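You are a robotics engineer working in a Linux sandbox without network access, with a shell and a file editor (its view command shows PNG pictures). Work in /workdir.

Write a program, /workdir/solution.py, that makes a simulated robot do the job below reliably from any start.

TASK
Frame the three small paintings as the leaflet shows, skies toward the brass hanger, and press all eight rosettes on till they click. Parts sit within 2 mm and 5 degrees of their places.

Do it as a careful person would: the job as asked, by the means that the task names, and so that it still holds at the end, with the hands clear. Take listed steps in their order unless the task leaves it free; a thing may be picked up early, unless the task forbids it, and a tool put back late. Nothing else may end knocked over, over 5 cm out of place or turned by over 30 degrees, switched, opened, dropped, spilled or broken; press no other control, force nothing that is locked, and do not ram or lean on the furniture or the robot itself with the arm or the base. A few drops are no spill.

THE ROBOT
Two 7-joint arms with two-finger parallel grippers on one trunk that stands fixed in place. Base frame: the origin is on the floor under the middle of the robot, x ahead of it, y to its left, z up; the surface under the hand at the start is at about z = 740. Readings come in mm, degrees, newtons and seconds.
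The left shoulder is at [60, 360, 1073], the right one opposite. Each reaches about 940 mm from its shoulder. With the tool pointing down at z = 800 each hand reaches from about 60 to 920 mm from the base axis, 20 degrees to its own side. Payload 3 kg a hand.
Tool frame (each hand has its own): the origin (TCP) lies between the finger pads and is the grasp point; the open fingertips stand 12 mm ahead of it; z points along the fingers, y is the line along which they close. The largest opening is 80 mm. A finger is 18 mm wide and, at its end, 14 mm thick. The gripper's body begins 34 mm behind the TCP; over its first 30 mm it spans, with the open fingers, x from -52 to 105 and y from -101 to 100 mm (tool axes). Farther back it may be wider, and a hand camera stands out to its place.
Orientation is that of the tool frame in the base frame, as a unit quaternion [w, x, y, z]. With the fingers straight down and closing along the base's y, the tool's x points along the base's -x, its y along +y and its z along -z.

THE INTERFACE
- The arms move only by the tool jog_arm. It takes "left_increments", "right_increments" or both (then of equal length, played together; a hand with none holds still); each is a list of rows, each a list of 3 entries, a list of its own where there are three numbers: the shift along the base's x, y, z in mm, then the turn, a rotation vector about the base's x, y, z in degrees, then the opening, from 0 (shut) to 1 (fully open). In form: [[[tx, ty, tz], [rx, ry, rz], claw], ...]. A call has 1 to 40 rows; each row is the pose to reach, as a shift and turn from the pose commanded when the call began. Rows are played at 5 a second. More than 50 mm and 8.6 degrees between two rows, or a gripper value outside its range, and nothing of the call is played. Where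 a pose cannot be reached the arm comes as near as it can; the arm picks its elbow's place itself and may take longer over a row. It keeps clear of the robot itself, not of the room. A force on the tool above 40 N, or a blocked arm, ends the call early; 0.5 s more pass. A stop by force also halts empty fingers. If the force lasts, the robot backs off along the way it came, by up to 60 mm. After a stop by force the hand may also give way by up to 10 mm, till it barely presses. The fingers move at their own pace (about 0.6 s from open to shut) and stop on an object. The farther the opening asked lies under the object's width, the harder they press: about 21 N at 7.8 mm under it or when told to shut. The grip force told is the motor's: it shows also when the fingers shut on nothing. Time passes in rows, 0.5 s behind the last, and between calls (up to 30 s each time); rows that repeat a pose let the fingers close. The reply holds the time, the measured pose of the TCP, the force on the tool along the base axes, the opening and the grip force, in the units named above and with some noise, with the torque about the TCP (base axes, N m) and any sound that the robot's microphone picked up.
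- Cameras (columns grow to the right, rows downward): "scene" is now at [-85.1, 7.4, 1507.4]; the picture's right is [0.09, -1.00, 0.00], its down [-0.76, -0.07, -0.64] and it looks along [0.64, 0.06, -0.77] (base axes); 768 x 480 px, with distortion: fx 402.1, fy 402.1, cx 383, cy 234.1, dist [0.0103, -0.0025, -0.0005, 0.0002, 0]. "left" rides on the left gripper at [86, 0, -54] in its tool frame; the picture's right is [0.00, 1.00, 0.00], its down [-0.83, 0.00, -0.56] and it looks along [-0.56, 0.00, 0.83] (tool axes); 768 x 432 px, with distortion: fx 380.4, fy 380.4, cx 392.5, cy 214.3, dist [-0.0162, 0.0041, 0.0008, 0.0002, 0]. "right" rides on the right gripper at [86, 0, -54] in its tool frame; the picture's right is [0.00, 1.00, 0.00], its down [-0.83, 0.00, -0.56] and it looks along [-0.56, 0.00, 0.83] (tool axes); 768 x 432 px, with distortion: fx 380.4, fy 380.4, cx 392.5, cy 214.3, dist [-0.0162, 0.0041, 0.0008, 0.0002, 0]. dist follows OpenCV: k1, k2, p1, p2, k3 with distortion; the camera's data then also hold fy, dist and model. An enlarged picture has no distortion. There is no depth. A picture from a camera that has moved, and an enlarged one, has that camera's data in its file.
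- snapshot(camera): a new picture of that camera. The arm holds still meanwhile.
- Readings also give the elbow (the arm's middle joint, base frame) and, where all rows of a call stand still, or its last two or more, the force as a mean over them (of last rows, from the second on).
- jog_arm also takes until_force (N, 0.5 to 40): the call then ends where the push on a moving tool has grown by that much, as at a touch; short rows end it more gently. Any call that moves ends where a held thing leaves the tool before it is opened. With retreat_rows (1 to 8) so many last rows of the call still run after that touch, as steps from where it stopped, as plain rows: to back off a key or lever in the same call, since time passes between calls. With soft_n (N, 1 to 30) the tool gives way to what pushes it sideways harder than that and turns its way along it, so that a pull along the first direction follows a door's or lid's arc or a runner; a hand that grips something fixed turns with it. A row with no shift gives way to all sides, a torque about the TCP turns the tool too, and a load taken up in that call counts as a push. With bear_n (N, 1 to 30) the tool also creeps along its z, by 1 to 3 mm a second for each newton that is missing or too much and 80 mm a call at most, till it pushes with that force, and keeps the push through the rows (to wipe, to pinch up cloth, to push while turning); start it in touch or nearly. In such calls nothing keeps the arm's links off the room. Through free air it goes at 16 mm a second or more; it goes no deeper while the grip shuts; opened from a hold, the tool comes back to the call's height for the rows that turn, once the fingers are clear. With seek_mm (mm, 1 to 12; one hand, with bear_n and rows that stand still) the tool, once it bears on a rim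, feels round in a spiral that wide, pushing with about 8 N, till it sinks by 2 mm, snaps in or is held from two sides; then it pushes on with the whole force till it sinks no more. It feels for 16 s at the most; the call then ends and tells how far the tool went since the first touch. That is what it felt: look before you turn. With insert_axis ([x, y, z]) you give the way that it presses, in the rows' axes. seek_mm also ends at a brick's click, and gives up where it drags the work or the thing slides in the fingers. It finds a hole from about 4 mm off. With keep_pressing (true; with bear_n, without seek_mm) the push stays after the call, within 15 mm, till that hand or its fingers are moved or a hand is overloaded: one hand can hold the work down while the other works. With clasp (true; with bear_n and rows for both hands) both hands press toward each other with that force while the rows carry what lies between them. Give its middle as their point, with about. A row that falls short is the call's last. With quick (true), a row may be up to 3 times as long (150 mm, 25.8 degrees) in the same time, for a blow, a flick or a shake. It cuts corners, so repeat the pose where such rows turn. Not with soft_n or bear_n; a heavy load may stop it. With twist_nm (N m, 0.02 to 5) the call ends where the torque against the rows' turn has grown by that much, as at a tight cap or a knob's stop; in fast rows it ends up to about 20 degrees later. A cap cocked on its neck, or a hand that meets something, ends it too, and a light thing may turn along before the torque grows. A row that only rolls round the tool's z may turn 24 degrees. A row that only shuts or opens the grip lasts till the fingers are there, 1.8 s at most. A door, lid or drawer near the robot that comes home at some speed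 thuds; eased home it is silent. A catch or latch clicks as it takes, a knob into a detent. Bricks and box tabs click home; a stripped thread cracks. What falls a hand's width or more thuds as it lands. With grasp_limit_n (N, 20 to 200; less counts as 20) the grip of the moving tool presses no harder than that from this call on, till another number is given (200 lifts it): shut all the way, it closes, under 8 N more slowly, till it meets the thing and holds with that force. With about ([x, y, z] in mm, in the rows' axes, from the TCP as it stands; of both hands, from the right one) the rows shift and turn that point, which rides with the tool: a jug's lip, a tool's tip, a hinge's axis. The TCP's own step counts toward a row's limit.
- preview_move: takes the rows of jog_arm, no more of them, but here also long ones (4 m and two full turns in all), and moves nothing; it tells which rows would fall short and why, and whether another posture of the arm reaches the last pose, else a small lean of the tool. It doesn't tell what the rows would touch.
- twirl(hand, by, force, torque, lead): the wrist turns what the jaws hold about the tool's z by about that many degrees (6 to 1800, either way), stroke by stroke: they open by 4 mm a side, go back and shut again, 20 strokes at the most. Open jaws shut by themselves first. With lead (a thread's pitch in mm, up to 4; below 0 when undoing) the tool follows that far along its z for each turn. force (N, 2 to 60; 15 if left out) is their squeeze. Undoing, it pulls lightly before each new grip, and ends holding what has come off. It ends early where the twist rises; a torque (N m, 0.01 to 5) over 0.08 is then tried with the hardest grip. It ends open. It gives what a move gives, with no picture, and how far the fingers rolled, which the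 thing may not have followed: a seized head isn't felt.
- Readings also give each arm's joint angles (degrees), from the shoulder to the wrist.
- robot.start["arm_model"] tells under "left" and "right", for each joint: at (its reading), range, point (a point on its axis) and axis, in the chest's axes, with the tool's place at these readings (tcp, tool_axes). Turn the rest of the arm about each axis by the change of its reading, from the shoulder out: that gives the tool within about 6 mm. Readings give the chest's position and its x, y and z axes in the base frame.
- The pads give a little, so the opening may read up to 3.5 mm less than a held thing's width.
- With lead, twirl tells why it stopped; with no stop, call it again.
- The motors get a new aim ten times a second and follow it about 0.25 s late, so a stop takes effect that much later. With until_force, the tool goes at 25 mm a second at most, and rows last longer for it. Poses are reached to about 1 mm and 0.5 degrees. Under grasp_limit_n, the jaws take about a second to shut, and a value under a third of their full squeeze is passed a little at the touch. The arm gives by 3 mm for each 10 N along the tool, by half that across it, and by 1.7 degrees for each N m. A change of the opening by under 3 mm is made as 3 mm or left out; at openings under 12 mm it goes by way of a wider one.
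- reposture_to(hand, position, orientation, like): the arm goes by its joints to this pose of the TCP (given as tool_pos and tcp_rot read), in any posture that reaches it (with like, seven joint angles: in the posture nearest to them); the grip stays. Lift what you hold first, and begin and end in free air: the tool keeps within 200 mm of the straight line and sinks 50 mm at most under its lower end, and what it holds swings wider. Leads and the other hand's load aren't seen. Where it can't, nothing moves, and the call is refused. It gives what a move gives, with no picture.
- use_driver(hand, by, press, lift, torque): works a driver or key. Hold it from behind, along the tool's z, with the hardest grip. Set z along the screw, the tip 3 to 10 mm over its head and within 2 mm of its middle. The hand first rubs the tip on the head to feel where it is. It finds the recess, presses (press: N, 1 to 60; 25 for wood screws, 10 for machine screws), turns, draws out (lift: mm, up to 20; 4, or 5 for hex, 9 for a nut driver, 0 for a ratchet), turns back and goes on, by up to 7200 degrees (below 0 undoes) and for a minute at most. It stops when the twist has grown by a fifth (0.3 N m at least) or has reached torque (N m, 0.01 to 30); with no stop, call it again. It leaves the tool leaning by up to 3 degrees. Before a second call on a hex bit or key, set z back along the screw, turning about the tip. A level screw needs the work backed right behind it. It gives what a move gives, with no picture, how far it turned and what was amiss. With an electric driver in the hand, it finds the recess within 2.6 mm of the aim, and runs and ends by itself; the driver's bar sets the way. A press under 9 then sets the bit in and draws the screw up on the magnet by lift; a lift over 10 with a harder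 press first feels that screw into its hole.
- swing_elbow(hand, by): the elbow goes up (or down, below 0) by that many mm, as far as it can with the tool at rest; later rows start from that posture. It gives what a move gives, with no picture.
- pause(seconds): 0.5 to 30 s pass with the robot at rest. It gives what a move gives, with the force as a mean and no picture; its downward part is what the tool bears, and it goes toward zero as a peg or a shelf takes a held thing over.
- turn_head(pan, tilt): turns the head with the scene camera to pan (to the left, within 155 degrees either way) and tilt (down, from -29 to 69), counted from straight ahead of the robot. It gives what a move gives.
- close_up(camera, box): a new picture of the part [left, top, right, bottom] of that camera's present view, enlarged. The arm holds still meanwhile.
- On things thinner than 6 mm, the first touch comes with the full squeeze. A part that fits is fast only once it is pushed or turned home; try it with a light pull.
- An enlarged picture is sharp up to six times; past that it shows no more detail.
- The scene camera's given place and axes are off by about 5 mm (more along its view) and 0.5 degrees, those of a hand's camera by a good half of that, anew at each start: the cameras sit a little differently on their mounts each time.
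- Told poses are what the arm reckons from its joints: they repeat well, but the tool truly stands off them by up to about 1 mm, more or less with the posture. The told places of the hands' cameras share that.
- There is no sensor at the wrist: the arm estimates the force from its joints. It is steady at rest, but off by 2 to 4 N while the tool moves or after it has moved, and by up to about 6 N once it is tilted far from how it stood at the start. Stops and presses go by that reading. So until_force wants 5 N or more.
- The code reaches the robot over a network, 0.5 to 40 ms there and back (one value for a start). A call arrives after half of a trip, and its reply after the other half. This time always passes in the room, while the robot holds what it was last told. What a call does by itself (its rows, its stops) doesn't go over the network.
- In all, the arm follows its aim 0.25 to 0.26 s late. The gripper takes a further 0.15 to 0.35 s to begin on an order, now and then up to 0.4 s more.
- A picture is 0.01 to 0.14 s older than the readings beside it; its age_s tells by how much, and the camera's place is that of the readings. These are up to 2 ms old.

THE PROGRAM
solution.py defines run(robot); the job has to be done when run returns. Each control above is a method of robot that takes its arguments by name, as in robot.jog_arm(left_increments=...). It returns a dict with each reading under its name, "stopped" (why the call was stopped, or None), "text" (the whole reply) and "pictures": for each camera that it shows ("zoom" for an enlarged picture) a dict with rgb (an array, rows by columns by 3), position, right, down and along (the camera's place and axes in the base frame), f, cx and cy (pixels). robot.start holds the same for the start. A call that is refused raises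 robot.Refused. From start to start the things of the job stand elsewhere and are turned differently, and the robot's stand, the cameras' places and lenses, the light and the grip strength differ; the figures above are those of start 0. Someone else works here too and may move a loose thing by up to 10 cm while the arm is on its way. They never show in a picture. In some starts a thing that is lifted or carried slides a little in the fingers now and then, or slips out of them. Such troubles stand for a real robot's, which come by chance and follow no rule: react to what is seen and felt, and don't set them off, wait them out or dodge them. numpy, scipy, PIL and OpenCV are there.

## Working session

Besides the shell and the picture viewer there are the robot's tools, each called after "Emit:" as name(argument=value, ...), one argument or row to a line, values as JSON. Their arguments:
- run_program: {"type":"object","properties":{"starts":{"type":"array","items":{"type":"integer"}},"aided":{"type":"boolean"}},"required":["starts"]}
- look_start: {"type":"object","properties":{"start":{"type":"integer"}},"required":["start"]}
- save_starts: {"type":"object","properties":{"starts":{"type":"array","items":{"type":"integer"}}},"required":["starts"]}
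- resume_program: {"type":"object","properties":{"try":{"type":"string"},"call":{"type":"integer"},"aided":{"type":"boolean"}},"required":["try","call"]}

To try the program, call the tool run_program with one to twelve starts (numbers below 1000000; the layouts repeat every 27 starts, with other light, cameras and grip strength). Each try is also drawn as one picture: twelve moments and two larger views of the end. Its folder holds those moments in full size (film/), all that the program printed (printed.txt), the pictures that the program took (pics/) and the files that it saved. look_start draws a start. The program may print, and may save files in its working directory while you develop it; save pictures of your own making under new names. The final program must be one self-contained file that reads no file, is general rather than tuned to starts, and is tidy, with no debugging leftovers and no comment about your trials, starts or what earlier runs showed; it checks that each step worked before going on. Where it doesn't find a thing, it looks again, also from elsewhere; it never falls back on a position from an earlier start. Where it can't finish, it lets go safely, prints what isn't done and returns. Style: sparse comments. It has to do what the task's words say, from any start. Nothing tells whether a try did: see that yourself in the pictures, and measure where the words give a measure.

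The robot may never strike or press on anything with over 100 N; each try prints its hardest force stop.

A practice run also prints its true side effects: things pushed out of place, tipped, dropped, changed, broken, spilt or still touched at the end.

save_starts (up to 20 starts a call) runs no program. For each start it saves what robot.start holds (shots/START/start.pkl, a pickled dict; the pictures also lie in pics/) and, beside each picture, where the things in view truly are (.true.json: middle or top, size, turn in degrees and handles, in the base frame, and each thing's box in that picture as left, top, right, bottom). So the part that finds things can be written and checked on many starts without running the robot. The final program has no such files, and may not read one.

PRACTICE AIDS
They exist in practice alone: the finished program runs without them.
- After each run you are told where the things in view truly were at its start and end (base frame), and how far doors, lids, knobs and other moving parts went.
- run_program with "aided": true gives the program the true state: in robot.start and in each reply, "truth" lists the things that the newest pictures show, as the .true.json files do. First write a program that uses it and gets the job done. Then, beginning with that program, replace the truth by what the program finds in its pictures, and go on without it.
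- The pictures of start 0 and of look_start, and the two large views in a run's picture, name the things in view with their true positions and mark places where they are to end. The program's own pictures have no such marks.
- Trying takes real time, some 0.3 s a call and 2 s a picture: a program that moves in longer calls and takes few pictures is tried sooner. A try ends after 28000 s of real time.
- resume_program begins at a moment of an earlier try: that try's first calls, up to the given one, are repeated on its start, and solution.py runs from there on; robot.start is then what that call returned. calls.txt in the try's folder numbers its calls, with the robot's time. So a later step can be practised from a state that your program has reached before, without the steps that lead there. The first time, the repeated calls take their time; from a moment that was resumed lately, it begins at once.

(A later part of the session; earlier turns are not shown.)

```bash
cd /workdir && cat src/d_job.py | head -520
```

```text
# ---------------------------------------------------------------- the robot

class Setback(Exception):
    """A step did not work."""


class Arm:
    def __init__(self, robot, hand):
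        self.robot, self.hand = robot, hand
        self.error = SAME
        self.held = self.rest_joints = self.view = None
        self.clicks = self.counted = 0      # rosettes heard to snap on: in all, and before the present one
        self.read(robot.start)
        self.opening = min(80, self.width)

    def read(self, reply):
        w, x, y, z = reply[self.hand + "_tcp_rot"]
        turn = Rotation.from_quat([x, y, z, w]).as_rotvec(degrees=True)
        self.pose = self.aim = frame(reply[self.hand + "_tool_pos"], turn)
        self.width = reply[self.hand + "_gripper_width"]
        self.joints = np.array(reply[self.hand + "_joint angles"])
        self.listen(reply)

    def listen(self, reply):
        heard = " ".join(re.findall("heard:.*", reply["text"]))
        self.clicks += len(re.findall("snap|click", heard)) - heard.count("pop")

    @property
    def clicked(self):
        return self.clicks > self.counted

    def is_empty(self):
        return self.width < 9

    def play(self, poses, **options):
        """Go through the poses, one a row; tells whether a touch ended the move."""
        for first in range(0, len(poses), 26):
            batch = poses[first:first + 26]
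            rows = [[(pose - self.aim)[:3, 3].tolist(), turn_of(pose @ inv(self.aim)).tolist(), self.opening / 80]
                    for pose in batch]
            reply = self.robot.jog_arm(**{self.hand + "_increments": rows}, **options)
            self.read(reply)
            if self.held and self.is_empty():
                raise Setback(f"the {self.held.shape.name} slipped out of the fingers")
            if reply["stopped"] and options:
                return True
            distance, angle = gap(self.pose, batch[-1])
            if reply["stopped"] or distance > 10 or angle > 2.5:
                raise Setback(f"the {self.hand} arm did not get there: {reply['stopped']}")
            if options:
                self.aim = batch[-1]
        return False

    def move(self, *goals, step=30, **options):
        poses = [self.pose]
        for goal in goals:
            poses += between(self.hand, poses[-1], goal, step)
        return self.play(poses[1:] + poses[-1:], **options)

    def lift(self, by, **options):
        return self.move(raised(self.pose, by), **options)

    def press(self, *depths):
        """Press down harder and harder until there is a click. Each press eases off but never pulls."""
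        for depth in depths:
            if not self.clicked:
                pushes = [depth * share for share in (0.4, 0.6, 0.8, 0.9, 1, 1, 1)] + [4.5, 4.5]
                self.play([raised(self.pose, -push) for push in pushes], until_force=28)

    def press_on(self, tool):
        """Press a rosette with the shut fingertips, which touch it at a given pose."""
        self.move(raised(tool, 6), raised(tool, -3), step=3, until_force=8)
        self.press(13, 17, 21)
        self.lift(35)

    def sink(self, goal, top, bottom, sway):
        """Go down to a pose, swaying to all sides between two heights over it so as not to snag."""
        phases = np.arange(2 * (top - bottom)) * np.pi / 3
        sways = [flat(*sway * np.sin(a) * np.array([np.cos(0.3 * a), np.sin(0.3 * a)]), top - 0.5 * k) @ goal
                 for k, a in enumerate(phases)]
        return (self.move(raised(goal, top), step=3.5, until_force=9) or self.play(sways, until_force=14)
                or self.move(raised(goal, -1), step=2.5, until_force=9))

    def set_jaws(self, opening):
        self.opening = min(80, opening)
        try:
            self.play([self.pose] * 3)
        except Setback:     # a jolt of the jaws can trip the force stop
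            self.play([self.pose] * 3)

    def let_go(self):
        self.held = None
        self.set_jaws(self.width + RELEASE + 1)

    def leave(self, held, rub=False):
        """Let go, rise and shut the fingers. A light part may cling to a pad unless it is rubbed off."""
        self.let_go()
        if rub:
            self.lift(-2.5, until_force=8)
        self.lift(45)
        self.set_jaws(0)
        if not self.is_empty():
            self.held = held
            raise Setback(f"the {held.shape.name} clings to a finger")

    def travel(self, goal, terrain):
        """Go to a pose over the terrain; the way down is the caller's."""
        points = gripper_points(round(max(self.width, 0 if self.held else self.opening)))
        if self.held:
            points = np.vstack([points, apply(self.held.pose, skin(self.held.shape.bulk, 4, 0)),
                                apply(self.held.pose, self.held.shape.hull)])
        self.move(*route(self.hand, self.pose, goal, points, terrain))

    def rise(self):
        """Draw the empty hand up and away from the work."""
        if self.opening == 0 and not self.is_empty():
            self.let_go()
        if self.pose[2, 3] < 855:
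            self.lift(860 - self.pose[2, 3])
        self.opening = 80

    def park(self, terrain):
        goal = flat(350, 650 * SIDE[self.hand], 1000) @ DOWN
        if gap(self.pose, goal)[0] > 20:
            with suppress(Setback):
                self.rise()
                self.travel(goal, terrain)
        if self.rest_joints is None:
            self.rest_joints = self.joints
        elif np.abs(self.joints - self.rest_joints).max() > 12:
            self.read(self.robot.reposture_to(hand=self.hand, position=goal[:3, 3].tolist(),
                                              orientation=[0, 0, 1, 0], like=self.rest_joints.tolist()))

    def look(self):
        reply = self.robot.snapshot(camera=self.hand)
        self.listen(reply)
        self.view = View(reply["pictures"][self.hand], self.error)
        return self.view

    def look_from(self, pose, terrain):
        self.opening = 80
        self.travel(pose, terrain)
        return self.look()

    def look_closely(self, point, zoom):
        """An enlarged picture about a point, after look() at the same pose."""
        half = np.divide(self.view.size, 2 * zoom)
        centre = np.clip(self.view.project(point), half, self.view.size - half)
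        reply = self.robot.close_up(camera=self.hand, box=[*(centre - half).tolist(), *(centre + half).tolist()])
        self.listen(reply)
        return View(reply["pictures"]["zoom"], self.error)

    def fingers(self):
        return [Thing(make_fingers(self.width), self.pose)]

    def load(self):
        return Thing(self.held.shape, self.pose @ self.held.pose)

    def measure_load(self, view, others, play=0.7):
        """Find how the held part sits in the fingers; a larger slide needs better evidence."""
        kind, load, blockers = self.held.shape, self.load(), [*self.fingers(), *others]
        if kind is ROSETTE:
            view = self.look_closely(middle(load), 3)
        pivot = (apply(inv(load.pose), self.pose[:3, 3])[0], 0, kind.size[2] - 4)
        fits = []
        for handicap, spread in ((0, (0.2,) * 6), (0.1, (5, play, 2, play, 3, play)),
                                 (0.22, (14, 3, 5, 3, 10, 4)), (0.25, (30, 3, 8, 3, 20, 4))):
            if all(support < 0.9 - 1.5 * handicap for _, support in fits):
                spread = (*spread[:5], 19) if kind is ROSETTE else spread
                pose, support = locate_one(view, load, spread, blockers, pivot)
                fits.append((pose, support - handicap))
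        if lean_of(load.pose) > 15:
            fits += [(pose, support - 0.15) for pose, support in locate_fallen(view, load, blockers)]
        pose, support = max(fits, key=lambda fit: fit[1])
        if support < 0.25:
            raise Setback(f"the {kind.name} cannot be made out in the fingers")
        self.held = Thing(kind, inv(self.pose) @ pose)

    def centre_camera(self):
        """A held part lies midway between the fingers; what the camera shows beside that is its error."""
        pinch = (apply(inv(self.held.pose), (0, 0, 0))[0], 0, self.held.shape.size[2] - 4)
        shift = np.clip(-0.5 * apply(self.held.pose, pinch)[1], -0.7, 0.7)
        self.error = flat(shift) @ self.error
        self.held = self.held._replace(pose=flat(y=shift) @ self.held.pose)


# ---------------------------------------------------------------- the job

# Heights over the seat: where a part meets the frame, where it may snag, and where it counts as in.
FITS = {LONG_RAIL: (25.5, 8, 2.6), SHORT_RAIL: (18, 13, 2.6), ROSETTE: (7.5, 0, 3.8),
        **dict.fromkeys(PAINTINGS, (3, 0, 1.8))}
PATIENCE = 14


class Job:
    def __init__(self, robot):
        self.robot = robot
        self.troubles = Setback, robot.Refused, ValueError      # the last: a degenerate fit
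        self.arms = {hand: Arm(robot, hand) for hand in SIDE}
        self.scene_error = SAME
        self.board = self.leaflet = None
        self.slots, self.placed, self.loose = [], [], []
        self.crowns = []        # for each fitted rosette, an arm and the pose in which it can press it
        self.refined = []       # parts as a hand's camera measured them
        self.examined = []      # parts that only a hand's camera made out
        self.suspect = None     # the last part whose place came into doubt
        self.wary = False
        self.before = None      # the table's colours when no part was missing
        self.tried = []         # grasps that came to nothing
        self.viewpoints = itertools.cycle([(45, -30), (-45, 20), (0, 70)])

    # -- what stands where

    def on_board(self, things):
        return [Thing(shape, self.board @ pose) for shape, pose in things]

    def assembly(self):
        return self.on_board([Thing(BOARD, SAME), *self.placed])

    def fixtures(self):
        things = [Thing(LEAFLET_BULK, self.leaflet)] if self.leaflet is not None else []
        if self.board is not None:
            things += [Thing(CLEATS, self.board), *self.assembly()]
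        return things

    def terrain(self, without=None):
        return Terrain(self.fixtures() + [part for part in self.loose if part is not without])

    def open_slots(self):
        return [slot for slot in self.slots if not any(slot is done for done in self.placed)]

    def missing(self):
        return Counter(slot.shape for slot in self.open_slots()) - Counter(part.shape for part in self.loose)

    def is_known(self, part, eye):
        """Whether a known part lies just where an eye would see this one."""
        return any(same_place(other, part._replace(pose=along_ray(eye, middle(part), middle(other)[2]) @ part.pose))
                   for other in self.loose + self.on_board(self.placed))

    def is_hidden(self, part, view):
        return share_shown(view, part, [LEAFLET_CARD._replace(pose=self.leaflet @ LEAFLET_CARD.pose)]) < 0.7

    def forget(self, part):
        for parts in (self.loose, self.refined, self.examined):
            parts[:] = [other for other in parts if not same_place(other, part)]

    # -- looking

    def park(self, but=None):
        for arm in self.arms.values():
            if arm is not but:
                arm.park(self.terrain())

    def scene_picture(self, points):
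        wide = View(self.robot.start["pictures"]["scene"], self.scene_error)
        pixels = np.clip(wide.project(points), 0, np.subtract(wide.size, 1))
        reply = self.robot.close_up(camera="scene", box=[*pixels.min(0).tolist(), *pixels.max(0).tolist()])
        return reply["pictures"]["zoom"]

    def table_view(self):
        self.park()
        return View(stitch([self.scene_picture(corners(box((255, 1035), span, (TABLE, TABLE + 18))))
                            for span in ((70, 770), (-640, 110))]), self.scene_error)

    def overviews(self):
        """The table as the hands' cameras see it from high up."""
        for arm, (x, y, turn) in itertools.product(self.arms.values(), ((680, 200, 45), (720, 100, -30))):
            self.park(but=arm)
            yield arm.look_from(vantage(arm.hand, (x, y * SIDE[arm.hand], TABLE), 330, turn), self.terrain())

    def survey(self):
        """Find all loose parts. While one is in doubt, whatever is new is left to a hand's camera."""
        top = TopView(self.table_view())
        top.blank(self.fixtures() + self.examined, 2)
        earlier, self.loose = self.loose, list(self.examined)
        self.loose += [next((known for known in self.refined if same_place(known, part)), part)
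                       for part in find_parts(top, self.missing())
                       if not self.wary or any(same_place(old, part) for old in earlier)]
        self.wary = False
        for kind in sorted(self.missing().elements(), key=lambda kind: -kind.size[0]):
            buried = [part for part in earlier if part.shape is kind and self.is_buried(part)]
            self.loose += buried[:1]
            for guess in () if buried else self.guesses(kind, top):
                with suppress(Setback):
                    if self.examine(*guess):
                        break
        if not self.missing():
            self.before = top.seen
        self.park()

    def doubt(self, part):
        self.forget(part)
        self.suspect, self.wary = part, True

    def is_buried(self, part):
        """Whether a fallen part may hide one that was seen before."""
        return (not any(same_place(part, other) for other in self.loose)
                and any(overlap(part, other, 8) for other in self.loose if not lies_flat(other)))

    def guesses(self, kind, top):
        """Where a missing part may lie, the likeliest first, each with the eye that saw it there."""
        if self.before is not None:
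            news = top.changes(self.before)
            news.blank(self.loose + self.on_board(slot for slot in self.placed if slot.shape is kind), 0)
            yield from ((Thing(kind, pose), top.view.eye) for pose, _ in news.hints(kind, 2))
        if self.suspect and self.suspect.shape is kind:
            yield self.suspect, middle(self.suspect) + (0, 0, 1000)
        for top in itertools.chain([top], map(TopView, self.overviews())):
            top.blank(self.fixtures() + self.loose, 2)
            yield from ((Thing(kind, pose), top.view.eye) for pose, _ in top.hints(kind, 3))

    def examine(self, guess, eye):
        """Look from two sides for a part, however it lies; tells whether it is there."""
        def plausible(part):
            return (terrain.bears(part) and not self.is_known(part, arm.view.eye)
                    and (kind is not ROSETTE or is_brass(arm.view, middle(part))))

        kind, terrain = guess.shape, self.terrain()
        starts = [Thing(kind, along_ray(eye, middle(guess), TABLE + kind.size[2] / 2 + z) @ guess.pose)
                  for z in (2, 17, 32)]
        arm = self.arms["left" if middle(guess)[1] > 0 else "right"]
        self.park(but=arm)
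        looks, parts = [], []
        for turn in next(self.viewpoints):
            view = arm.look_from(vantage(arm.hand, middle(starts[1]), 90, turn), terrain)
            blockers = arm.fingers() + self.loose + self.assembly()
            rough = candidates(view, blockers, starts, plausible) + parts
            if kind is ROSETTE:
                view = arm.look_closely(middle((rough + starts[1:])[0]), 3)
            looks.append((view, blockers))
            parts = candidates(view, blockers, rough[:1], plausible) + (parts if kind is ROSETTE else rough)
        support, part = max((borne_out(part, looks) for part in parts), key=lambda fit: fit[0], default=(0, None))
        if support < (0.56 if kind is ROSETTE else 0.64):
            return False
        self.examined.append(sky_first(view, part))
        self.loose.append(self.examined[-1])
        return True

    # -- getting ready

    def find_board(self):
        for view in itertools.chain([self.table_view()], self.overviews()):
            fits = [locate_one(view, Thing(BOARD, pose), (14, 14, 15, 0.5, 0.5, 6))
                    for pose, _ in TopView(view).matches((130, 255), [PINE], range(-90, 90, 6), 4)]
            pose, support = max(fits, key=lambda fit: fit[1], default=(None, 0))
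            if support > 0.5:
                self.board = level(pose)
                return
        raise Setback("the backing board was not found")

    def find_leaflet(self):
        """Note where the leaflet stands, and read the order of the paintings from it."""
        self.park()
        behind = flat(*self.board[:3, 3], wrap(yaw_of(self.board), 180))
        picture = self.scene_picture(apply(behind, corners(box((120, 420), 310, (0, 270)))))
        for view in itertools.chain([View(picture, self.scene_error)], self.overviews()):
            fits = [locate_one(view, Thing(LEAFLET, behind @ flat(x, y)), (35, 45, 3, 0.5, 1, 9))
                    for x in (160, 215) for y in (-70, 0, 70)]
            pose, support = max(fits, key=lambda fit: fit[1])
            if support > 0.45:
                self.leaflet = level(pose)
                return read_leaflet(view, pose)
        raise Setback("the leaflet was not found")

    def calibrate_hand(self, arm):
        """Look at the board from three sides to learn how the hand's camera is mounted."""
        self.park(but=arm)
        sightings, terrain = [], self.terrain()
        for turn in (75, 0, -75):
            view = arm.look_from(vantage(arm.hand, self.board[:3, 3], 160, turn), terrain)
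            seen, support = locate_one(view, Thing(BOARD, self.board), (25, 25, 14, 0.6, 0.6, 2), arm.fingers())
            if support > 0.6:
                sightings.append((view, seen))
        if len(sightings) < 2:
            raise Setback(f"the {arm.hand} camera did not find the board")
        board, arm.error = calibrate(sightings, self.board, (30, 30, 3), (2.5, 2.5, 5, 0.3, 0.3, 0.3))
        return board

    def calibrate_head(self):
        view = self.table_view()
        seen, support = locate_one(view, Thing(BOARD, self.board), (25, 25, 15, 0.5, 0.5, 2))
        if support < 0.5:
            raise Setback("the head camera did not find the board")
        _, self.scene_error = calibrate([(view, seen)], self.board, (0.01,) * 3, (4, 4, 9, 0.5, 0.5, 0.5))
        self.board = self.board @ flat(yaw=hanger_turn(view, seen))

    def prepare(self):
        self.find_board()
        self.find_leaflet()
        self.board = level(np.mean([self.calibrate_hand(arm) for arm in self.arms.values()], axis=0))
        self.calibrate_head()
        self.slots = [Thing(kind, flat(0, y, 6)) for kind, y in zip(self.find_leaflet(), (75, 0, -75))]
        self.slots += [Thing(LONG_RAIL, flat(x, 0, 9, 90)) for x in (50, -50)]
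        self.slots += [Thing(SHORT_RAIL, flat(0, y, 9)) for _, y in PINS[::2]]
        self.slots += [Thing(ROSETTE, flat(x, y, 27)) for x, y in PINS]

    # -- choosing the next move

    def dislike(self, hand, pose):
        """Extra cost of a grasp that was tried before or that needs a long turn of the wrist."""
        turn = abs(sum(wrist_twist(hand, pose)) - sum(wrist_twist(hand, self.arms[hand].pose)))
        return turn / 400 + 1.5 * sum(np.all(np.less(gap(pose, other), 9)) for other in self.tried)

    def free_spots(self, kind, terrain):
        """Clear places on the table, with costs that are low where both hands reach well."""
        rails = self.on_board(slot for slot in self.slots if slot.shape in RAILS)
        sole = skin(kind.bulk, 10, 0)
        spots, clear = [], []
        for x, y, yaw in itertools.product(range(355, 790, 25), range(-425, 520, 25), range(0, kind.period, 45)):
            far = sum(max(0, norm((x, y) - shoulder(hand)[:2]) - 720) for hand in SIDE)
            spots.append((far / 25 + norm((x, y) - self.board[:2, 3]) / 300, Thing(kind, flat(x, y, TABLE, yaw))))
        for cost, spot in sorted(spots, key=lambda entry: entry[0]):
            if len(clear) < 60 and terrain.clearance(spot.pose, sole, 21) > -1:
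                if not any(overlap(spot, rail, 30) for rail in rails):
                    clear.append((cost + 2 * (terrain.clearance(spot.pose, sole, 32) < -1), spot))
        return sorted(clear, key=lambda entry: entry[0])

    def plan_aside(self, part, hands=SIDE):
        """Bring a part to lie upright where there is room."""
        kind, terrain = part.shape, self.terrain(part)
        spots, means = self.free_spots(kind, terrain), (terrain, hands, self.dislike)
        plan = NO_PLAN
        if not is_tipped(part):
            plan = best_plan("set_aside", part, grasps(part, *means), spots, terrain)._replace(slot=None)
        elif kind in RAILS and tipping(part) > 135:
            plan = plan_flip(part, tipped_grasps(part, kind.spots[-2:], *means), spots, terrain)
        elif kind in RAILS:
            plan = plan_roll(part, *means)
        if plan.cost == np.inf and not lies_flat(part):
            plan = plan_turn(part, tipped_grasps(part, kind.spots, *means), spots, terrain)
        return plan if plan.cost < (14 if lies_flat(part) else 40) else cheapest([plan, plan_drag(part, *means)])

    def plan_rescue(self, part, hands=SIDE):
        """Nudge a fallen painting home if it is nearly there, else set the part aside."""
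        nudges = [plan_nudge(part, self.board @ slot.pose, hands, self.dislike)._replace(slot=slot)
                  for slot in self.open_slots() if slot.shape is part.shape and slot.shape in PAINTINGS]
        return cheapest([self.plan_aside(part, hands), *nudges])

    def plan_fit(self, part, slots, hands=SIDE):
        terrain = self.terrain(part)
        options = [(cost, slot, seat) for cost, slot in slots for seat in self.on_board([slot])
                   if slot.shape is part.shape
                   and not any(in_the_way(seat, other) for other in self.loose if other is not part)]
        plan = best_plan("fit", part, grasps(part, terrain, hands, self.dislike),
                         [(cost, seat) for cost, _, seat in options], terrain)
        return plan._replace(slot=next((slot for _, slot, seat in options if seat is plan.slot), None))

    def choose(self):
        """The next move: right a fallen part, clear the frame's way, fit a part or make it easier to take."""
        plan = cheapest(self.plan_rescue(part) for part in self.loose if not lies_flat(part))
        if plan.cost < np.inf:
            return plan
        kind = self.open_slots()[0].shape
        kinds = PAINTINGS if kind in PAINTINGS else (kind,)
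        slots = [slot for slot in self.open_slots() if slot.shape in kinds]
        seats = self.on_board(slots)
        parts = [part for part in self.loose if part.shape in kinds and lies_flat(part)]
        if not parts:
            return NO_PLAN
        obstacles = [part for part in self.loose
                     if part.shape not in kinds and any(in_the_way(seat, part) for seat in seats)]
        if not obstacles:
            bare = Terrain(self.fixtures())
            least = [min(cost + best_goal(hand, grip, seat, bare)[0] for hand in SIDE for cost, grip in grips(kind))
                     for seat in seats]
            supply = np.mean([part.pose[1, 3] for part in parts])
            costs = [-abs(seat.pose[1, 3] - supply) / 400 - easiest for seat, easiest in zip(seats, least)]
            plan = cheapest(self.plan_fit(part, list(zip(costs, slots))) for part in parts)
            if plan.cost < 5:
                return plan
        return cheapest(map(self.plan_aside, obstacles or parts))

    # -- handling

    def inspect(self, arm, view, part):
        """Measure a part and its neighbours with the hand's camera."""
        found = None
        for other in [other for other in self.loose if overlap(part, other, 45)]:
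            rest = [thing for thing in self.loose if thing is not other]
            seen, support = relocate(view, other, 13, arm.fingers() + rest + self.assembly())
            seen = sky_first(view, settle(seen, view.eye))
            sure = other is not part or any(same_place(other, known) for known in self.examined)
            if self.is_hidden(other, view):
                found = other if other is part and sure else found
            elif support > (0.5 if sure else 0.58 if other.shape is ROSETTE else 0.72):
                if lies_flat(seen) or not lies_flat(other):
                    self.loose = [*rest, seen]
                    self.refined.insert(0, seen)
                    found = seen if other is part else found
        if found is None:
            raise Setback(f"the {part.shape.name} does not lie as it seemed to")
        return found

    def approach(self, arm, plan):
        """Bring the open fingers over a part, and plan anew with what the hand's camera shows."""
        view = arm.look_from(plan.grasp.pose @ flat(z=-70), self.terrain())
        part, hands = self.inspect(arm, view, plan.part), [arm.hand]
        plan = self.plan_fit(part, [(0, plan.slot)], hands) if plan.act == "fit" else self.plan_rescue(part, hands)
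        if plan.cost == np.inf:
            raise Setback(f"the {part.shape.name} needs another grip")
        arm.opening = min(80, plan.grasp.opening or 40)
        arm.travel(raised(plan.grasp.pose, 20), self.terrain())
        arm.move(raised(plan.grasp.pose, 20), until_force=8)
        view = arm.look()
        if self.is_hidden(part, view):
            return plan
        seen, support = relocate(view, part, 8, arm.fingers() + self.assembly())
        shift = apply(along_ray(view.eye, middle(seen), middle(part)[2]), middle(seen)) - middle(part)
        if support < 0.45 or norm(shift) > 5:
            raise Setback(f"the {part.shape.name} is not where it was")
        return plan._replace(grasp=plan.grasp._replace(pose=frame(shift) @ plan.grasp.pose))

    def pick(self, arm, plan):
        part, kind, grasp = plan.part, plan.part.shape, plan.grasp
        arm.move(raised(grasp.pose, 16), grasp.pose, step=4, until_force=7)
        if gap(arm.pose, grasp.pose)[0] > 3:
            raise Setback(f"the fingers met something beside the {kind.name}")
        arm.set_jaws(0)
        under, over = (10, 6 if kind in RAILS else 1.5) if is_tipped(part) else (3.5, 1.5)
        if not -under < arm.width - kind.size[1] < over:
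```

```bash
cd /workdir && sed -n 520,770p src/d_job.py
```

```text
        if not -under < arm.width - kind.size[1] < over:
            arm.set_jaws(grasp.opening)
            raise Setback(f"the fingers did not close on the {kind.name} alone")
        arm.held = Thing(kind, inv(grasp.grip))
        arm.lift(12, step=6)
        try:
            arm.measure_load(arm.look(), self.assembly(), play=2)
            if lies_flat(part) and gap(arm.held.pose, inv(grasp.grip))[0] > 8 + kind.size[0] / 40:
                raise Setback(f"the {kind.name} lies askew in the fingers")
        except Setback:
            arm.move(grasp.pose, until_force=6)
            arm.leave(arm.held)
            raise
        if lies_flat(part):
            arm.centre_camera()

    def drag(self, arm, plan, depth=2.5, step=5):
        arm.set_jaws(plan.grasp.opening)
        arm.move(raised(plan.grasp.pose, 7), until_force=7)
        arm.move(raised(plan.grasp.pose, -5), step=2, until_force=6)
        pressing = raised(arm.pose, -depth)
        arm.move(pressing, *(slide @ pressing for slide in plan.goal), step=step, until_force=7 * depth)
        arm.lift(20)

    def nudge(self, arm, plan):
        self.drag(arm, plan, depth=3.5, step=2.5)
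        arm.lift(25)
        self.confirm(arm, plan.slot, plan.slot.pose)

    def roll(self, arm, plan):
        arm.set_jaws(0)
        if not arm.move(plan.grasp.pose, step=4, until_force=7):
            arm.move(plan.goal @ plan.grasp.pose, step=3, until_force=12)
        arm.lift(25)

    def flip(self, arm, plan):
        poses = swing(plan.goal, arm.held.shape, inv(arm.held.pose))
        arm.travel(raised(poses[0], 10), self.terrain())
        self.doubt(Thing(arm.held.shape, plan.goal))
        arm.held = None
        arm.move(*poses, step=8, until_force=25)
        arm.let_go()

    def set_aside(self, arm, plan=None):
        """Put the held part on a free spot, as nearly upright as the grip allows."""
        load, terrain = arm.load(), self.terrain()
        ways = [Grasp(0, arm.hand, arm.pose, None, inv(arm.held.pose))]
        spots = self.free_spots(load.shape, terrain)
        plan = NO_PLAN if is_tipped(load) else best_plan("set_aside", load, ways, spots, terrain)
        if plan.cost == np.inf:
            plan = plan_turn(load, ways, spots, terrain)
        if plan.cost == np.inf:
            raise Setback(f"there is no room for the {load.shape.name}")
        tool = plan.goal @ inv(arm.held.pose)
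        arm.travel(raised(tool, 12), terrain)
        arm.move(raised(tool, -1), step=2.5, until_force=6)
        load = arm.load()
        arm.leave(arm.held, rub=load.shape is ROSETTE)
        self.loose.append(load)
        if is_tipped(load):
            self.doubt(load)

    def measure_board(self, arm, view, newcomer):
        blockers = [*arm.fingers(), newcomer]
        group = [Thing(BOARD, SAME), *self.placed]
        pose, support = locate(view, group, self.board, (4, 4, 1.2, 0.3, 0.3, 1), blockers)
        if support < 0.5:
            wider = locate(view, group, self.board, (10, 10, 6, 2, 2, 3), blockers)
            pose, support = wider if wider[1] > support + 0.1 else (pose, support)
        if support < 0.35:
            raise Setback("the frame cannot be made out")
        self.board = level(pose) if pose[2, 3] < TABLE + 3 else pose
        return pose

    def sight(self, arm, twin):
        """The seat of the held part as the hand's camera sees it, and how the part's rim lies against it."""
        view = arm.look()
        arm.measure_load(view, self.assembly())
        seat = turned_like(self.measure_board(arm, view, arm.load()) @ twin, arm.load())
        return seat, rim_miss(seat, arm.load())

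    def line_up(self, arm, twin, height):
        """Bring the held part to a height right over its seat, by sight."""
        seat = self.board @ twin
        arm.travel(raised(seat, height) @ inv(arm.held.pose), self.terrain())
        for attempt in range(5):
            if arm.move(raised(seat, height) @ inv(arm.held.pose), until_force=8):
                arm.lift(10)
            seat, miss = self.sight(arm, twin)
            if norm(miss[:, :2], axis=1).max() < 1 and np.ptp(miss[:, 2]) < 2:
                break
            if attempt:     # make up for what the arm stands off its aim
                arm.aim = arm.pose
        return seat

    def lower(self, arm, twin):
        """Set the held part on its seat; tells whether it went in."""
        entry, top, allowed = FITS[arm.held.shape]
        seat = self.line_up(arm, twin, entry + 6)
        arm.move(raised(seat, entry + 3) @ inv(arm.held.pose), until_force=8)
        for sway in (1.5, 2.5):
            arm.sink(seat @ inv(arm.held.pose), top, allowed - 1, sway)
            if arm.held.shape is ROSETTE and arm.clicked:
                return True
            seen, miss = self.sight(arm, twin)
            if miss[:, 2].max() < allowed and norm(miss, axis=1).max() < allowed + 1:
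                return True
            top = miss[:, 2].max() + 1.5
            seat = seen @ level(inv(seen) @ arm.load().pose, 0)
            arm.move(raised(seat, top) @ inv(arm.held.pose), step=3)
        arm.lift(entry + 6 - top, step=6)
        return False

    def fit(self, arm, plan):
        slot, twin = plan.slot, inv(self.board) @ plan.goal
        arm.counted = arm.clicks
        if not any(self.lower(arm, twin) for _ in range(3)):
            raise Setback(f"the {slot.shape.name} does not go in")
        held, arm.held = arm.held, None
        self.doubt(Thing(slot.shape, self.board @ twin))
        try:
            self.snap_on(arm, held) if slot.shape is ROSETTE else arm.leave(held)
        finally:
            snapped = slot.shape is ROSETTE and arm.clicked and not arm.held
            if snapped:
                self.accept(slot)
        if not snapped:
            self.confirm(arm, slot, twin)

    def snap_on(self, arm, held):
        """Press a rosette home: first as it is held, then with the shut fingertips."""
        crown = apply(arm.pose @ held.pose, (0, 0, ROSETTE.size[2]))
        tool = frame(crown - apply(arm.pose, (0, 0, 12))) @ arm.pose
        self.crowns.append((arm, tool))
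        arm.press(15)
        arm.leave(held)
        if not arm.clicked:
            arm.press_on(tool)

    def unclicked(self):
        return max(0, sum(slot.shape is ROSETTE for slot in self.placed)
                   - sum(arm.clicks for arm in self.arms.values()))

    def press_again(self):
        """Go over the rosettes once more while one has not clicked or has popped off since."""
        for arm, tool in reversed(self.crowns):
            if self.unclicked():
                with suppress(*self.troubles):
                    self.park(but=arm)
                    arm.counted = arm.clicks
                    arm.set_jaws(0)
                    arm.travel(raised(tool, 10), self.terrain())
                    arm.press_on(tool)

    def looks_seated(self, arm, view, kind, twin):
        seat = self.measure_board(arm, view, Thing(kind, self.board @ twin)) @ twin
        spread = (3, 3, 4, 2, 2, 19 if kind is ROSETTE else 2)
        pose, support = locate_one(view, Thing(kind, seat), spread, arm.fingers() + self.assembly())
        miss = rim_miss(seat, Thing(kind, pose))
        return support > 0.55 and norm(miss[:, :2], axis=1).max() < 2 and miss[:, 2].max() < 1.7

    def confirm(self, arm, slot, twin):
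        """See that a part sits on its seat with the hand off; two more looks settle a doubt."""
        arm.opening = 80
        arm.lift(15, step=6)
        if not self.looks_seated(arm, arm.look(), slot.shape, twin):
            for turn in (45, -30):
                view = arm.look_from(vantage(arm.hand, (self.board @ twin)[:3, 3], 90, turn), self.terrain())
                if not self.looks_seated(arm, view, slot.shape, twin):
                    raise Setback(f"the {slot.shape.name} does not sit right")
        self.accept(slot)

    def accept(self, slot):
        self.placed.append(slot)
        self.suspect, self.wary = None, False

    # -- the whole

    def empty_hands(self):
        for arm in self.arms.values():
            if arm.held:
                arm.read(self.robot.pause(seconds=1))
            if arm.held and arm.is_empty():
                self.doubt(arm.load())
                arm.held = None
            elif arm.held:
                self.set_aside(arm)

    def step(self):
        self.empty_hands()
        self.survey()
        plan = self.choose()
        if plan.cost == np.inf:
            if self.examined:
                self.doubt(self.examined[0])
            raise Setback("the next part is not to be seen or cannot be gripped")
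        arm = self.arms[plan.grasp.hand]
        try:
            plan = self.approach(arm, plan)
            if plan.grasp.grip is not None:
                self.pick(arm, plan)
        except Setback:
            self.tried.append(plan.grasp.pose)
            self.doubt(plan.part)
            raise
        self.forget(plan.part)
        if not arm.held:
            self.tried.append(plan.grasp.pose)
            self.doubt(plan.part)
        getattr(self, plan.act)(arm, plan)

    def withdraw(self):
        with suppress(*self.troubles):
            self.empty_hands()
        for arm in self.arms.values():
            with suppress(*self.troubles):
                if arm.held:
                    arm.move(raised(arm.pose, TABLE + 13 - arm.pose[2, 3]), until_force=6)
                    arm.let_go()
            with suppress(*self.troubles):
                arm.park(self.terrain())

    def work(self):
        idle = 0
        while idle < PATIENCE and (self.open_slots() or not self.slots):
            done = len(self.placed)
            try:
                self.step() if self.slots else self.prepare()
            except self.troubles as trouble:
                print("Setback:", trouble)
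            idle = 0 if len(self.placed) > done else idle + 1

    def report(self):
        undone = [f"{count} x {kind.name} not fitted"
                  for kind, count in Counter(slot.shape for slot in self.open_slots()).items()]
        undone += [f"{self.unclicked()} x rosette not clicked"] * bool(self.unclicked())
        undone += ["the frame and its leaflet were not made out"] * (not self.slots)
        print("Not done: " + ", ".join(undone) if undone else "The frame is assembled.")


def run(robot):
    job = Job(robot)
    job.work()
    job.press_again()
    job.withdraw()
    job.report()
```

```bash
cd /workdir && cat src/b_vision.py
```

```text
# ---------------------------------------------------------------- vision

class View:
    """An undistorted picture with its camera; error is the camera's mounting error."""

    def __init__(self, picture, error=SAME):
        axes = np.array([picture[key] for key in ("right", "down", "along")]).T
        self.told = frame(picture["position"], turn_of(axes))
        self.pose = self.told @ error
        self.lens = np.array([[picture["f"], 0, picture["cx"]], [0, picture["f"], picture["cy"]], [0, 0, 1]])
        rgb = np.asarray(picture["rgb"], np.float32)
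        self.size = rgb.shape[1::-1]
        if picture.get("dist") is not None:
            maps = cv2.initUndistortRectifyMap(self.lens, np.array(picture["dist"], float), None,
                                               self.lens, self.size, cv2.CV_32FC1)
            rgb = cv2.remap(rgb, *maps, cv2.INTER_CUBIC, borderMode=cv2.BORDER_REPLICATE)
        self.rgb = rgb.clip(0, 255)

    @property
    def eye(self):
        return self.pose[:3, 3]

    def project(self, points, pose=SAME):
        rays = apply(inv(self.pose) @ pose, points) @ self.lens.T
        return rays[..., :2] / np.maximum(rays[..., 2:], 1)

    def shows(self, pixels, border=4):
        return ((pixels > border) & (pixels < np.subtract(self.size, border + 1))).all(-1)

    def colours(self, points):
        """Log brightness and two log colour ratios at a grid of points."""
        pixels = self.project(points).astype(np.float32)
        rgb = cv2.remap(cv2.blur(self.rgb, (3, 3)), pixels, None, cv2.INTER_LINEAR)
        r, g, b = np.moveaxis(np.log(rgb + 10), -1, 0)
        return np.stack([(r + g + b) / 3, r - g, g - b], -1), rgb.max(-1) > 0

    @cached_property
    def tones(self):
        return cv2.GaussianBlur(np.log(self.rgb + 25), (0, 0), 0.7)

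    @cached_property
    def edge_distance(self):
        """For each of 12 directions, the distance to an edge that runs that way, in quarter pixels."""
        tones = cv2.GaussianBlur(self.tones, (0, 0), 0.7)
        dx, dy = (cv2.Sobel(tones, cv2.CV_32F, *order) / 8 for order in ((1, 0), (0, 1)))
        xx, xy, yy = (dx * dx).sum(2), (dx * dy).sum(2), (dy * dy).sum(2)
        angle, strength = np.arctan2(2 * xy, xx - yy) / 2, np.sqrt(xx + yy)
        strength *= 100 / max(np.median(strength), 0.003)
        dx, dy = ((strength * part(angle)).clip(-30000, 30000).astype(np.int16) for part in (np.cos, np.sin))
        edges = cv2.Canny(dx, dy, 220, 350, L2gradient=True) > 0
        others = (np.uint8(~edges | (np.cos(2 * angle - k * np.pi / 6) < 0.8)) for k in range(12))
        return np.array([np.uint8(4 * cv2.distanceTransform(mask, cv2.DIST_L2, 3).clip(0, 63) + 0.5)
                         for mask in others])

    def edge_offsets(self, pixels, normals, width):
        """Offset along each normal to the nearest clear edge, and how clear it is."""
        steps = np.arange(-2 * width - 2, 2 * width + 2.1, 0.5)
        spots = pixels[:, None] + steps[:, None] * normals[:, None]
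        along = (normals @ [[0, 1], [-1, 0]])[:, None]
        profile = sum(cv2.remap(self.tones, np.float32(spots + k * along), None, cv2.INTER_CUBIC)
                      for k in (-1.5, 0, 1.5)) / 3
        slope, steps = norm(profile[:, 2:] - profile[:, :-2], axis=2), steps[2:-2]
        before, here, after = slope[:, :-2], slope[:, 1:-1], slope[:, 2:]
        merit = (here > before) * (here >= after) * np.minimum(here, 0.1) * np.exp(-0.5 * (steps / width) ** 2)
        pick = np.arange(len(pixels)), merit.argmax(1)
        a, b, c = before[pick], here[pick], after[pick]
        offsets = steps[pick[1]] + 0.25 * np.clip((a - c) / np.minimum(a - 2 * b + c, -1e-6), -1, 1)
        return offsets, (merit[pick] > 0.008) * np.minimum(b / 0.06, 1)


def visible_edges(view, group, pose, blockers):
    """Edge points and directions of a group, in its own frame, that the view can show."""
    eye = apply(inv(pose), view.eye)
    points, along = [], []
    for shape, place in group:
        edges = shape.outline(apply(inv(place), eye))
        points.append(apply(place, edges[:, :3]))
        along.append(edges[:, 3:] @ place[:3, :3].T)
    points, along = np.vstack(points), np.vstack(along)
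    ray = points - eye
    seen = view.shows(view.project(points, pose), 6) & (norm(np.cross(ray, along), axis=1) > 0.2 * norm(ray, axis=1))
    for shape, place in [*group, *((b.shape, inv(pose) @ b.pose) for b in blockers)]:
        seen[seen] = ~shape.hides(apply(inv(place), points[seen]), apply(inv(place), eye))
    return points[seen], along[seen]


def linearise(view, points, along, pose, change):
    """Pixels and normals of edge points, and how a change of pose moves them along the normals."""
    def at(spots, change):
        return view.project(spots, pose @ frame(change[:3], change[3:]))
    pixels = at(points, change)
    normals = (at(points + 0.1 * along, change) - pixels) @ [[0, 1], [-1, 0]]
    normals /= norm(normals, axis=1)[:, None] + 1e-9
    rates = [((at(points, change + 0.01 * axis) - pixels) * normals).sum(1) / 0.01 for axis in np.eye(6)]
    bins = np.round(np.arctan2(normals[:, 1], normals[:, 0]) * 12 / np.pi).astype(int) % 12
    return pixels, normals, np.array(rates).T, bins


def search(view, points, along, pose, spread, count=2000):
    """The change of pose within the spread that lays the most edge points on edges."""
    random = np.random.default_rng(0)
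    keep = random.permutation(len(points))[:260]
    points = points[keep]
    _, _, rates, bins = linearise(view, points, along[keep], pose, np.zeros(6))
    stiffness = (rates * spread).T @ (rates * spread) / len(points)
    tolerance = 2.0
    while np.sqrt(1 + 2 * np.linalg.eigvalsh(stiffness) / tolerance ** 2).prod() > count / 8:
        tolerance *= 1.2
    camera = view.lens @ (inv(view.pose) @ pose)[:3]
    tries = random.uniform(-1, 1, (count, 6))
    for tolerance in np.geomspace(1.5 * tolerance, 2, 3 + int(2 * np.log2(tolerance / 2))):
        changes = tries * spread
        rays = np.float32(camera[:, :3] @ Rotation.from_rotvec(changes[:, 3:], degrees=True).as_matrix())
        rays = rays @ np.float32(points.T) + np.float32(changes[:, :3] @ camera[:, :3].T + camera[:, 3])[..., None]
        u, v = (np.int32(rays[:, k] / rays[:, 2] + 0.5).clip(0, view.size[k] - 1) for k in (0, 1))
        merit = np.maximum(0, 1 - view.edge_distance[bins, v, u] / (4 * tolerance)).mean(1)
        best = tries[np.argsort(0.01 * (tries ** 2).sum(1) - merit)[:count // 12]]
        scatter = np.linalg.cholesky(inv(stiffness / (0.2 * tolerance) ** 2 + 16 * np.eye(6)))
        tries = np.repeat(best, 8, 0)
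        tries = np.vstack([best, (tries + random.normal(size=tries.shape) @ scatter.T).clip(-1, 1)])
    return best[0] * spread


def locate(view, group, pose, spread, blockers=()):
    """Fit a group of shapes to the picture, within a spread of shifts and turns about a pose.

    Returns the pose and the share of the group's edges that the picture bears out.
    """
    spread = np.array(spread, float)
    points, along = visible_edges(view, group, pose, blockers)
    if len(points) < 15:
        return pose, 0.0
    change = search(view, points, along, pose, spread)
    points, along = visible_edges(view, group, pose @ frame(change[:3], change[3:]), blockers)
    if len(points) < 15:
        return pose, 0.0
    for width in (3, 2, 2, 1.5, 1.2, 1.2):
        pixels, normals, rates, bins = linearise(view, points, along, pose, change)
        offsets, clearness = view.edge_offsets(pixels, normals, width)
        step = np.zeros(6)
        for _ in range(4):
            weights = clearness / (1 + ((offsets - rates @ step) / (0.5 * width)) ** 2) * min(1, 150 / len(points))
            step = np.linalg.solve(rates.T * weights @ rates + np.diag(1 / spread ** 2),
                                   rates.T * weights @ offsets - change / spread ** 2)
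        change = change + step
    u, v = np.clip(pixels + 0.5, 0, np.subtract(view.size, 1)).astype(int).T
    return pose @ frame(change[:3], change[3:]), np.mean(view.edge_distance[bins, v, u] < 6)


def locate_one(view, thing, spread, blockers=(), pivot=(0, 0, 0)):
    """locate() for a single thing, whose turns go about a pivot in its own frame."""
    pivot = frame(pivot)
    pose, support = locate(view, [Thing(thing.shape, inv(pivot))], thing.pose @ pivot, spread, blockers)
    return pose @ inv(pivot), support


def locate_fallen(view, part, blockers):
    """Fits of a part about its middle, one for each way in which it may have come to rest."""
    kind, pivot = part.shape, (0, 0, part.shape.size[2] / 2)
    if kind is ROSETTE:
        spread = (12, 12, 12, 14, 18, 19)
        rests = [SAME] + [flat(yaw=yaw) @ frame(turn=(lean, 0, 0))
                          for lean in (30, 87, 145) for yaw in range(0, 360, 40)]
    elif kind in RAILS:
        spread = (20, 12, 12, 16, 6, 6)
        rests = [frame(turn=(0, slope, 0)) @ frame(turn=(roll, 0, 0))
                 for slope in (0, 8, -8) for roll in (0, 57, -57, 90, -90, 180)]
    else:
        spread = (13, 13, 8, 9, 9, 12)
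        rests = [frame(turn=(x, y, 0)) for x in (0, 18, -18) for y in (0, 15, -15)]
    start = flat(*middle(part), heading(part))
    return [locate_one(view, Thing(kind, start @ rest @ inv(frame(pivot))), spread, blockers, pivot)
            for rest in rests]


def share_shown(view, part, blockers):
    shown, whole = (len(visible_edges(view, [part], SAME, them)[0]) for them in (blockers, ()))
    return shown / max(whole, 1)


def candidates(view, blockers, starts, plausible):
    """The best few distinct fits about some guesses. Support counts less where much is hidden."""
    fits = [(support, Thing(start.shape, pose)) for start in starts
            for pose, support in locate_fallen(view, start, blockers) if support > 0.45]
    fits = [(support * share_shown(view, part, blockers) ** 0.5, part) for support, part in fits if plausible(part)]
    best = []
    for support, part in sorted(fits, key=lambda fit: -fit[0]):
        if support > 0.45 and all(norm(middle(part) - middle(other)) > 4 or lean_of(inv(other.pose) @ part.pose) > 6
                                  for other in best):
            best.append(part)
    return [settle(part, view.eye) for part in best[:5]]


def borne_out(part, looks):
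    """The support for a fit over several (view, blockers) looks, and the part as the clearest one shows it."""
    kind = part.shape
    spread = (4, 4, 4, 5, 5, 19) if kind is ROSETTE else (2, 2, 2, 1.5, 1.5, 1.5)
    poses, supports = zip(*(locate_one(view, part, spread, blockers, (0, 0, kind.size[2] / 2))
                            for view, blockers in looks))
    shares = np.array([share_shown(view, part, blockers) + 1e-6 for view, blockers in looks])
    clearest = np.argmax(supports * shares ** 0.5)
    return (np.average(supports, weights=shares) * shares.max() ** 0.5,
            settle(Thing(kind, poses[clearest]), looks[clearest][0].eye))


def is_brass(view, point):
    _, green, blue = np.log(view.rgb[::8, ::8] + 10).T
    return np.median(view.colours(point + patch(6, 6, 0))[0][..., 2]) > np.median(green - blue) + 0.3


def along_ray(eye, point, z):
    """The shift that takes a point to a height without changing where an eye sees it."""
    return frame((point - eye) * (z - point[2]) / (point[2] - eye[2]))


def level(pose, z=TABLE):
    return flat(pose[0, 3], pose[1, 3], z, yaw_of(pose))


def settle(part, eye):
    """A measured part, put right on the table where it nearly touches it."""
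    if lowest(part) < TABLE + 4:
        part = Thing(part.shape, along_ray(eye, middle(part), middle(part)[2] + TABLE - lowest(part)) @ part.pose)
    if foot_height(part) < TABLE + 4.5:
        part = Thing(part.shape, level(part.pose))
    return part


def relocate(view, part, reach, blockers):
    """Fit a part whose way of lying is known."""
    turn = 19 if part.shape is ROSETTE else 0.4 * reach
    spread = (reach, reach, 0.3, 0.2, 0.2, turn) if lies_flat(part) else (6, 5, 5, 5, 5, turn)
    pose, support = locate_one(view, part, spread, blockers, (0, 0, part.shape.size[2] / 2))
    return Thing(part.shape, pose), support


def sky_first(view, part):
    """A fitted painting, turned round if its colours show the sky at the other end."""
    (front, front_shown), (back, back_shown) = (view.colours(apply(part.pose @ flat(yaw=yaw), patch((18, 36), 22, 9)))
                                                for yaw in (0, 180))
    expected = (part.shape.bands[-1] - part.shape.bands[0])[1:]
    seen = np.median(front - back, (0, 1))[1:]
    backward = np.all(front_shown & back_shown) and seen @ expected < -0.3 * expected @ expected
    return part._replace(pose=part.pose @ flat(yaw=180 * backward))


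def turned_like(seat, part):
    """A rosette's seat takes any turn."""
    return seat @ flat(yaw=yaw_of(inv(seat) @ part.pose)) if part.shape is ROSETTE else seat


def rim_miss(seat, part):
    """By how much the corners of a part's foot are off those of its seat."""
    rim = corners(box(0.38 * part.shape.size[0], part.shape.size[1] / 2, 0))
    return apply(inv(turned_like(seat, part)) @ part.pose, rim) - rim


def calibrate(sightings, board, board_spread, camera_spread):
    """The board's pose and a camera's mounting error that best explain (view, board pose) fits."""
    marks = np.array([(x, y, z) for x, y in PINS for z in (9, 22)])
    spread = np.concatenate([board_spread, camera_spread])

    def unpack(x):
        return board @ flat(x[0], x[1], 0, x[2]), frame(x[3:6], x[6:])

    def misfit(x):
        pose, error = unpack(x)
        misses = [view.project(marks, view.pose @ inv(view.told @ error) @ pose) - view.project(marks, seen)
                  for view, seen in sightings]
        return np.concatenate([np.ravel(misses), x / spread])

    return unpack(least_squares(misfit, np.zeros(9)).x)


class TopView:
    """The table seen from above, as colours relative to the bare table."""

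    CELL = 4.0
    XS, YS = np.arange(252, 1040, CELL), np.arange(-651, 790, CELL)
    HEIGHT = TABLE + 7
    WEIGHTS = np.float32([0.2, 1.3, 0.8])

    def __init__(self, view):
        self.view = view
        grid = np.stack(np.broadcast_arrays(self.XS[:, None], self.YS, self.HEIGHT), -1)
        colours, shown = view.colours(grid)
        colours -= np.median(colours[shown & (np.abs(grid[..., 1]) < 400)], axis=0)
        strange = ~shown | (norm(colours[..., 1:], axis=2) > 0.1)
        self.table = shown & (strange.mean(0) < 0.8) & (strange[:, np.abs(self.YS) < 400].mean(1) < 0.9)[:, None]
        colours[~self.table] = 0
        colours[..., 0] -= cv2.medianBlur(np.uint8((colours[..., 0] * 50 + 128).clip(0, 255)), 41) / 50 - 2.56
        self.seen = np.float32(colours * self.table[..., None])
        self.colours = self.seen.copy()

    def silhouette(self, things, margin):
        mask = np.zeros(self.table.shape, np.uint8)
        for shape, pose in things:
            for solid in shape.solids:
                rays = apply(pose, corners(solid + [[-margin], [margin]] * np.array([1, 1, 0]))) - self.view.eye
                spots = self.view.eye + rays * (self.HEIGHT - self.view.eye[2]) / rays[:, 2:]
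                cells = (spots[:, 1::-1] - (self.YS[0], self.XS[0])) / self.CELL
                cv2.fillConvexPoly(mask, cv2.convexHull(np.int32(cells.round())), 1)
        return mask > 0

    def blank(self, things, margin):
        self.colours[self.silhouette(things, margin)] = 0

    def changes(self, before):
        """A copy that shows only what has come since some earlier colours were seen."""
        changed = norm(cv2.blur(self.seen - before, (3, 3)) * self.WEIGHTS, axis=2) > 0.06
        news = copy(self)
        news.colours = self.seen * changed[..., None]
        return news

    def matches(self, size, bands, yaws, count):
        """The poses where a rectangle of colour bands on bare table fits best, with their merit."""
        colours = self.colours * self.WEIGHTS
        energy = (colours ** 2).sum(2)
        reach = int((norm(size[:2]) / 2 + 16) / self.CELL)
        x, y = np.mgrid[-reach:reach + 1, -reach:reach + 1] * self.CELL
        best, best_yaw = np.zeros(energy.shape), np.zeros(energy.shape)
        for yaw in yaws:
            u, v = np.tensordot(flat(yaw=-yaw)[:2, :2], [x, y], 1)
            outside = np.maximum(np.abs(u) - size[0] / 2, np.abs(v) - size[1] / 2)
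            band = np.int32((u / size[0] + 0.5) * len(bands)).clip(0, len(bands) - 1)
            pattern = np.float32(np.array(bands)[band] * self.WEIGHTS * np.clip(1 - outside / 4, 0, 1)[..., None])
            own = (pattern ** 2).sum()
            shared = sum(cv2.filter2D(colours[..., k], -1, pattern[..., k]) for k in range(3))
            there = cv2.filter2D(energy, -1, np.float32(outside < 11))
            merit = shared / np.sqrt(own * np.maximum(there, 0.3 * own))
            best_yaw[merit > best] = yaw
            best = np.maximum(best, merit)
        peaks = np.argwhere((best == maximum_filter(best, 5)) & (best > 0.4))
        peaks = sorted(peaks, key=lambda cell: -best[tuple(cell)])[:count]
        return [(flat(self.XS[i], self.YS[j], TABLE, best_yaw[i, j]), best[i, j]) for i, j in peaks]

    def hints(self, kind, count):
        step = 36 if kind is ROSETTE else round(1100 / kind.size[0])
        return self.matches(kind.size, kind.bands, range(0, kind.period, step), count)


def footprint(thing, margin=0.0):
    spots = apply(thing.pose, corners(thing.shape.bulk + [[-margin], [margin]]))
    return cv2.convexHull(np.float32(spots[:, :2]))


def overlap(a, b, margin):
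    return cv2.intersectConvexConvex(footprint(a, margin), footprint(b))[0] > 0


def find_parts(top, wanted):
    """The loose parts that a top view shows clearly; wanted tells how many there are of each kind."""
    parts = []
    for kind in (LONG_RAIL, SHORT_RAIL, HILL, MOOR, FIELD, ROSETTE):
        found = []
        for pose, merit in top.hints(kind, 30) if wanted[kind] else ():
            if len(found) == wanted[kind] or any(overlap(Thing(kind, pose), other, -4) for other in parts + found):
                continue
            if kind is not ROSETTE:
                pose, merit = locate_one(top.view, Thing(kind, pose), (14, 8, 0.3, 0.1, 0.1, 1100 / kind.size[0]))
            if merit > 0.65:
                found.append(Thing(kind, level(pose)))
        top.blank([Thing(Shape(kind.bulk), part.pose) for part in found], 3)
        parts += found
    return parts


def read_leaflet(view, leaflet):
    """The paintings from left to right, as the leaflet's view from above shows them."""
    across, up = np.meshgrid(np.linspace(-8, 8, 9), np.linspace(47, 60, 9))
    grounds = [view.colours(apply(leaflet, on_leaflet(middle + across, up)))[0].mean((0, 1))
               for middle in (-91, -126.3, -161.6)]
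    return max(itertools.permutations(PAINTINGS),
               key=lambda order: sum(kind.bands[0, 1:] @ seen[1:] for kind, seen in zip(order, grounds)))


def hanger_turn(view, board):
    """The turn that makes the board's x axis point to its brass hanger."""
    tab = patch((70, 82), 7, 4)
    far, near = (view.colours(apply(board @ flat(yaw=yaw), tab))[0][..., 2].mean() for yaw in (0, 180))
    return 180 * (near > far + 0.1)


def stitch(tiles, focal=950):
    """One wide picture from enlarged pictures that share a camera pose."""
    spans = np.array([[(np.array(corner) - (t["cx"], t["cy"])) * focal / t["f"]
                       for corner in ((0, 0), t["rgb"].shape[1::-1])] for t in tiles])
    low, high = spans[:, 0].min(0), spans[:, 1].max(0)
    size = tuple(int(n) for n in high - low)
    total, weight = 0, 1e-6
    for tile, span in zip(tiles, spans):
        warp = np.c_[np.eye(2) * focal / tile["f"], span[0] - low]
        fade = cv2.distanceTransform(np.pad(np.ones(np.subtract(tile["rgb"].shape[:2], 2), np.uint8), 1),
                                     cv2.DIST_L1, 3) ** 3
        fade = cv2.warpAffine(fade, warp, size)[..., None]
        total = total + fade * cv2.warpAffine(np.float32(tile["rgb"]), warp, size, flags=cv2.INTER_CUBIC)
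        weight = weight + fade
    return dict(tiles[0], rgb=total / weight, f=focal, cx=-low[0], cy=-low[1])
```

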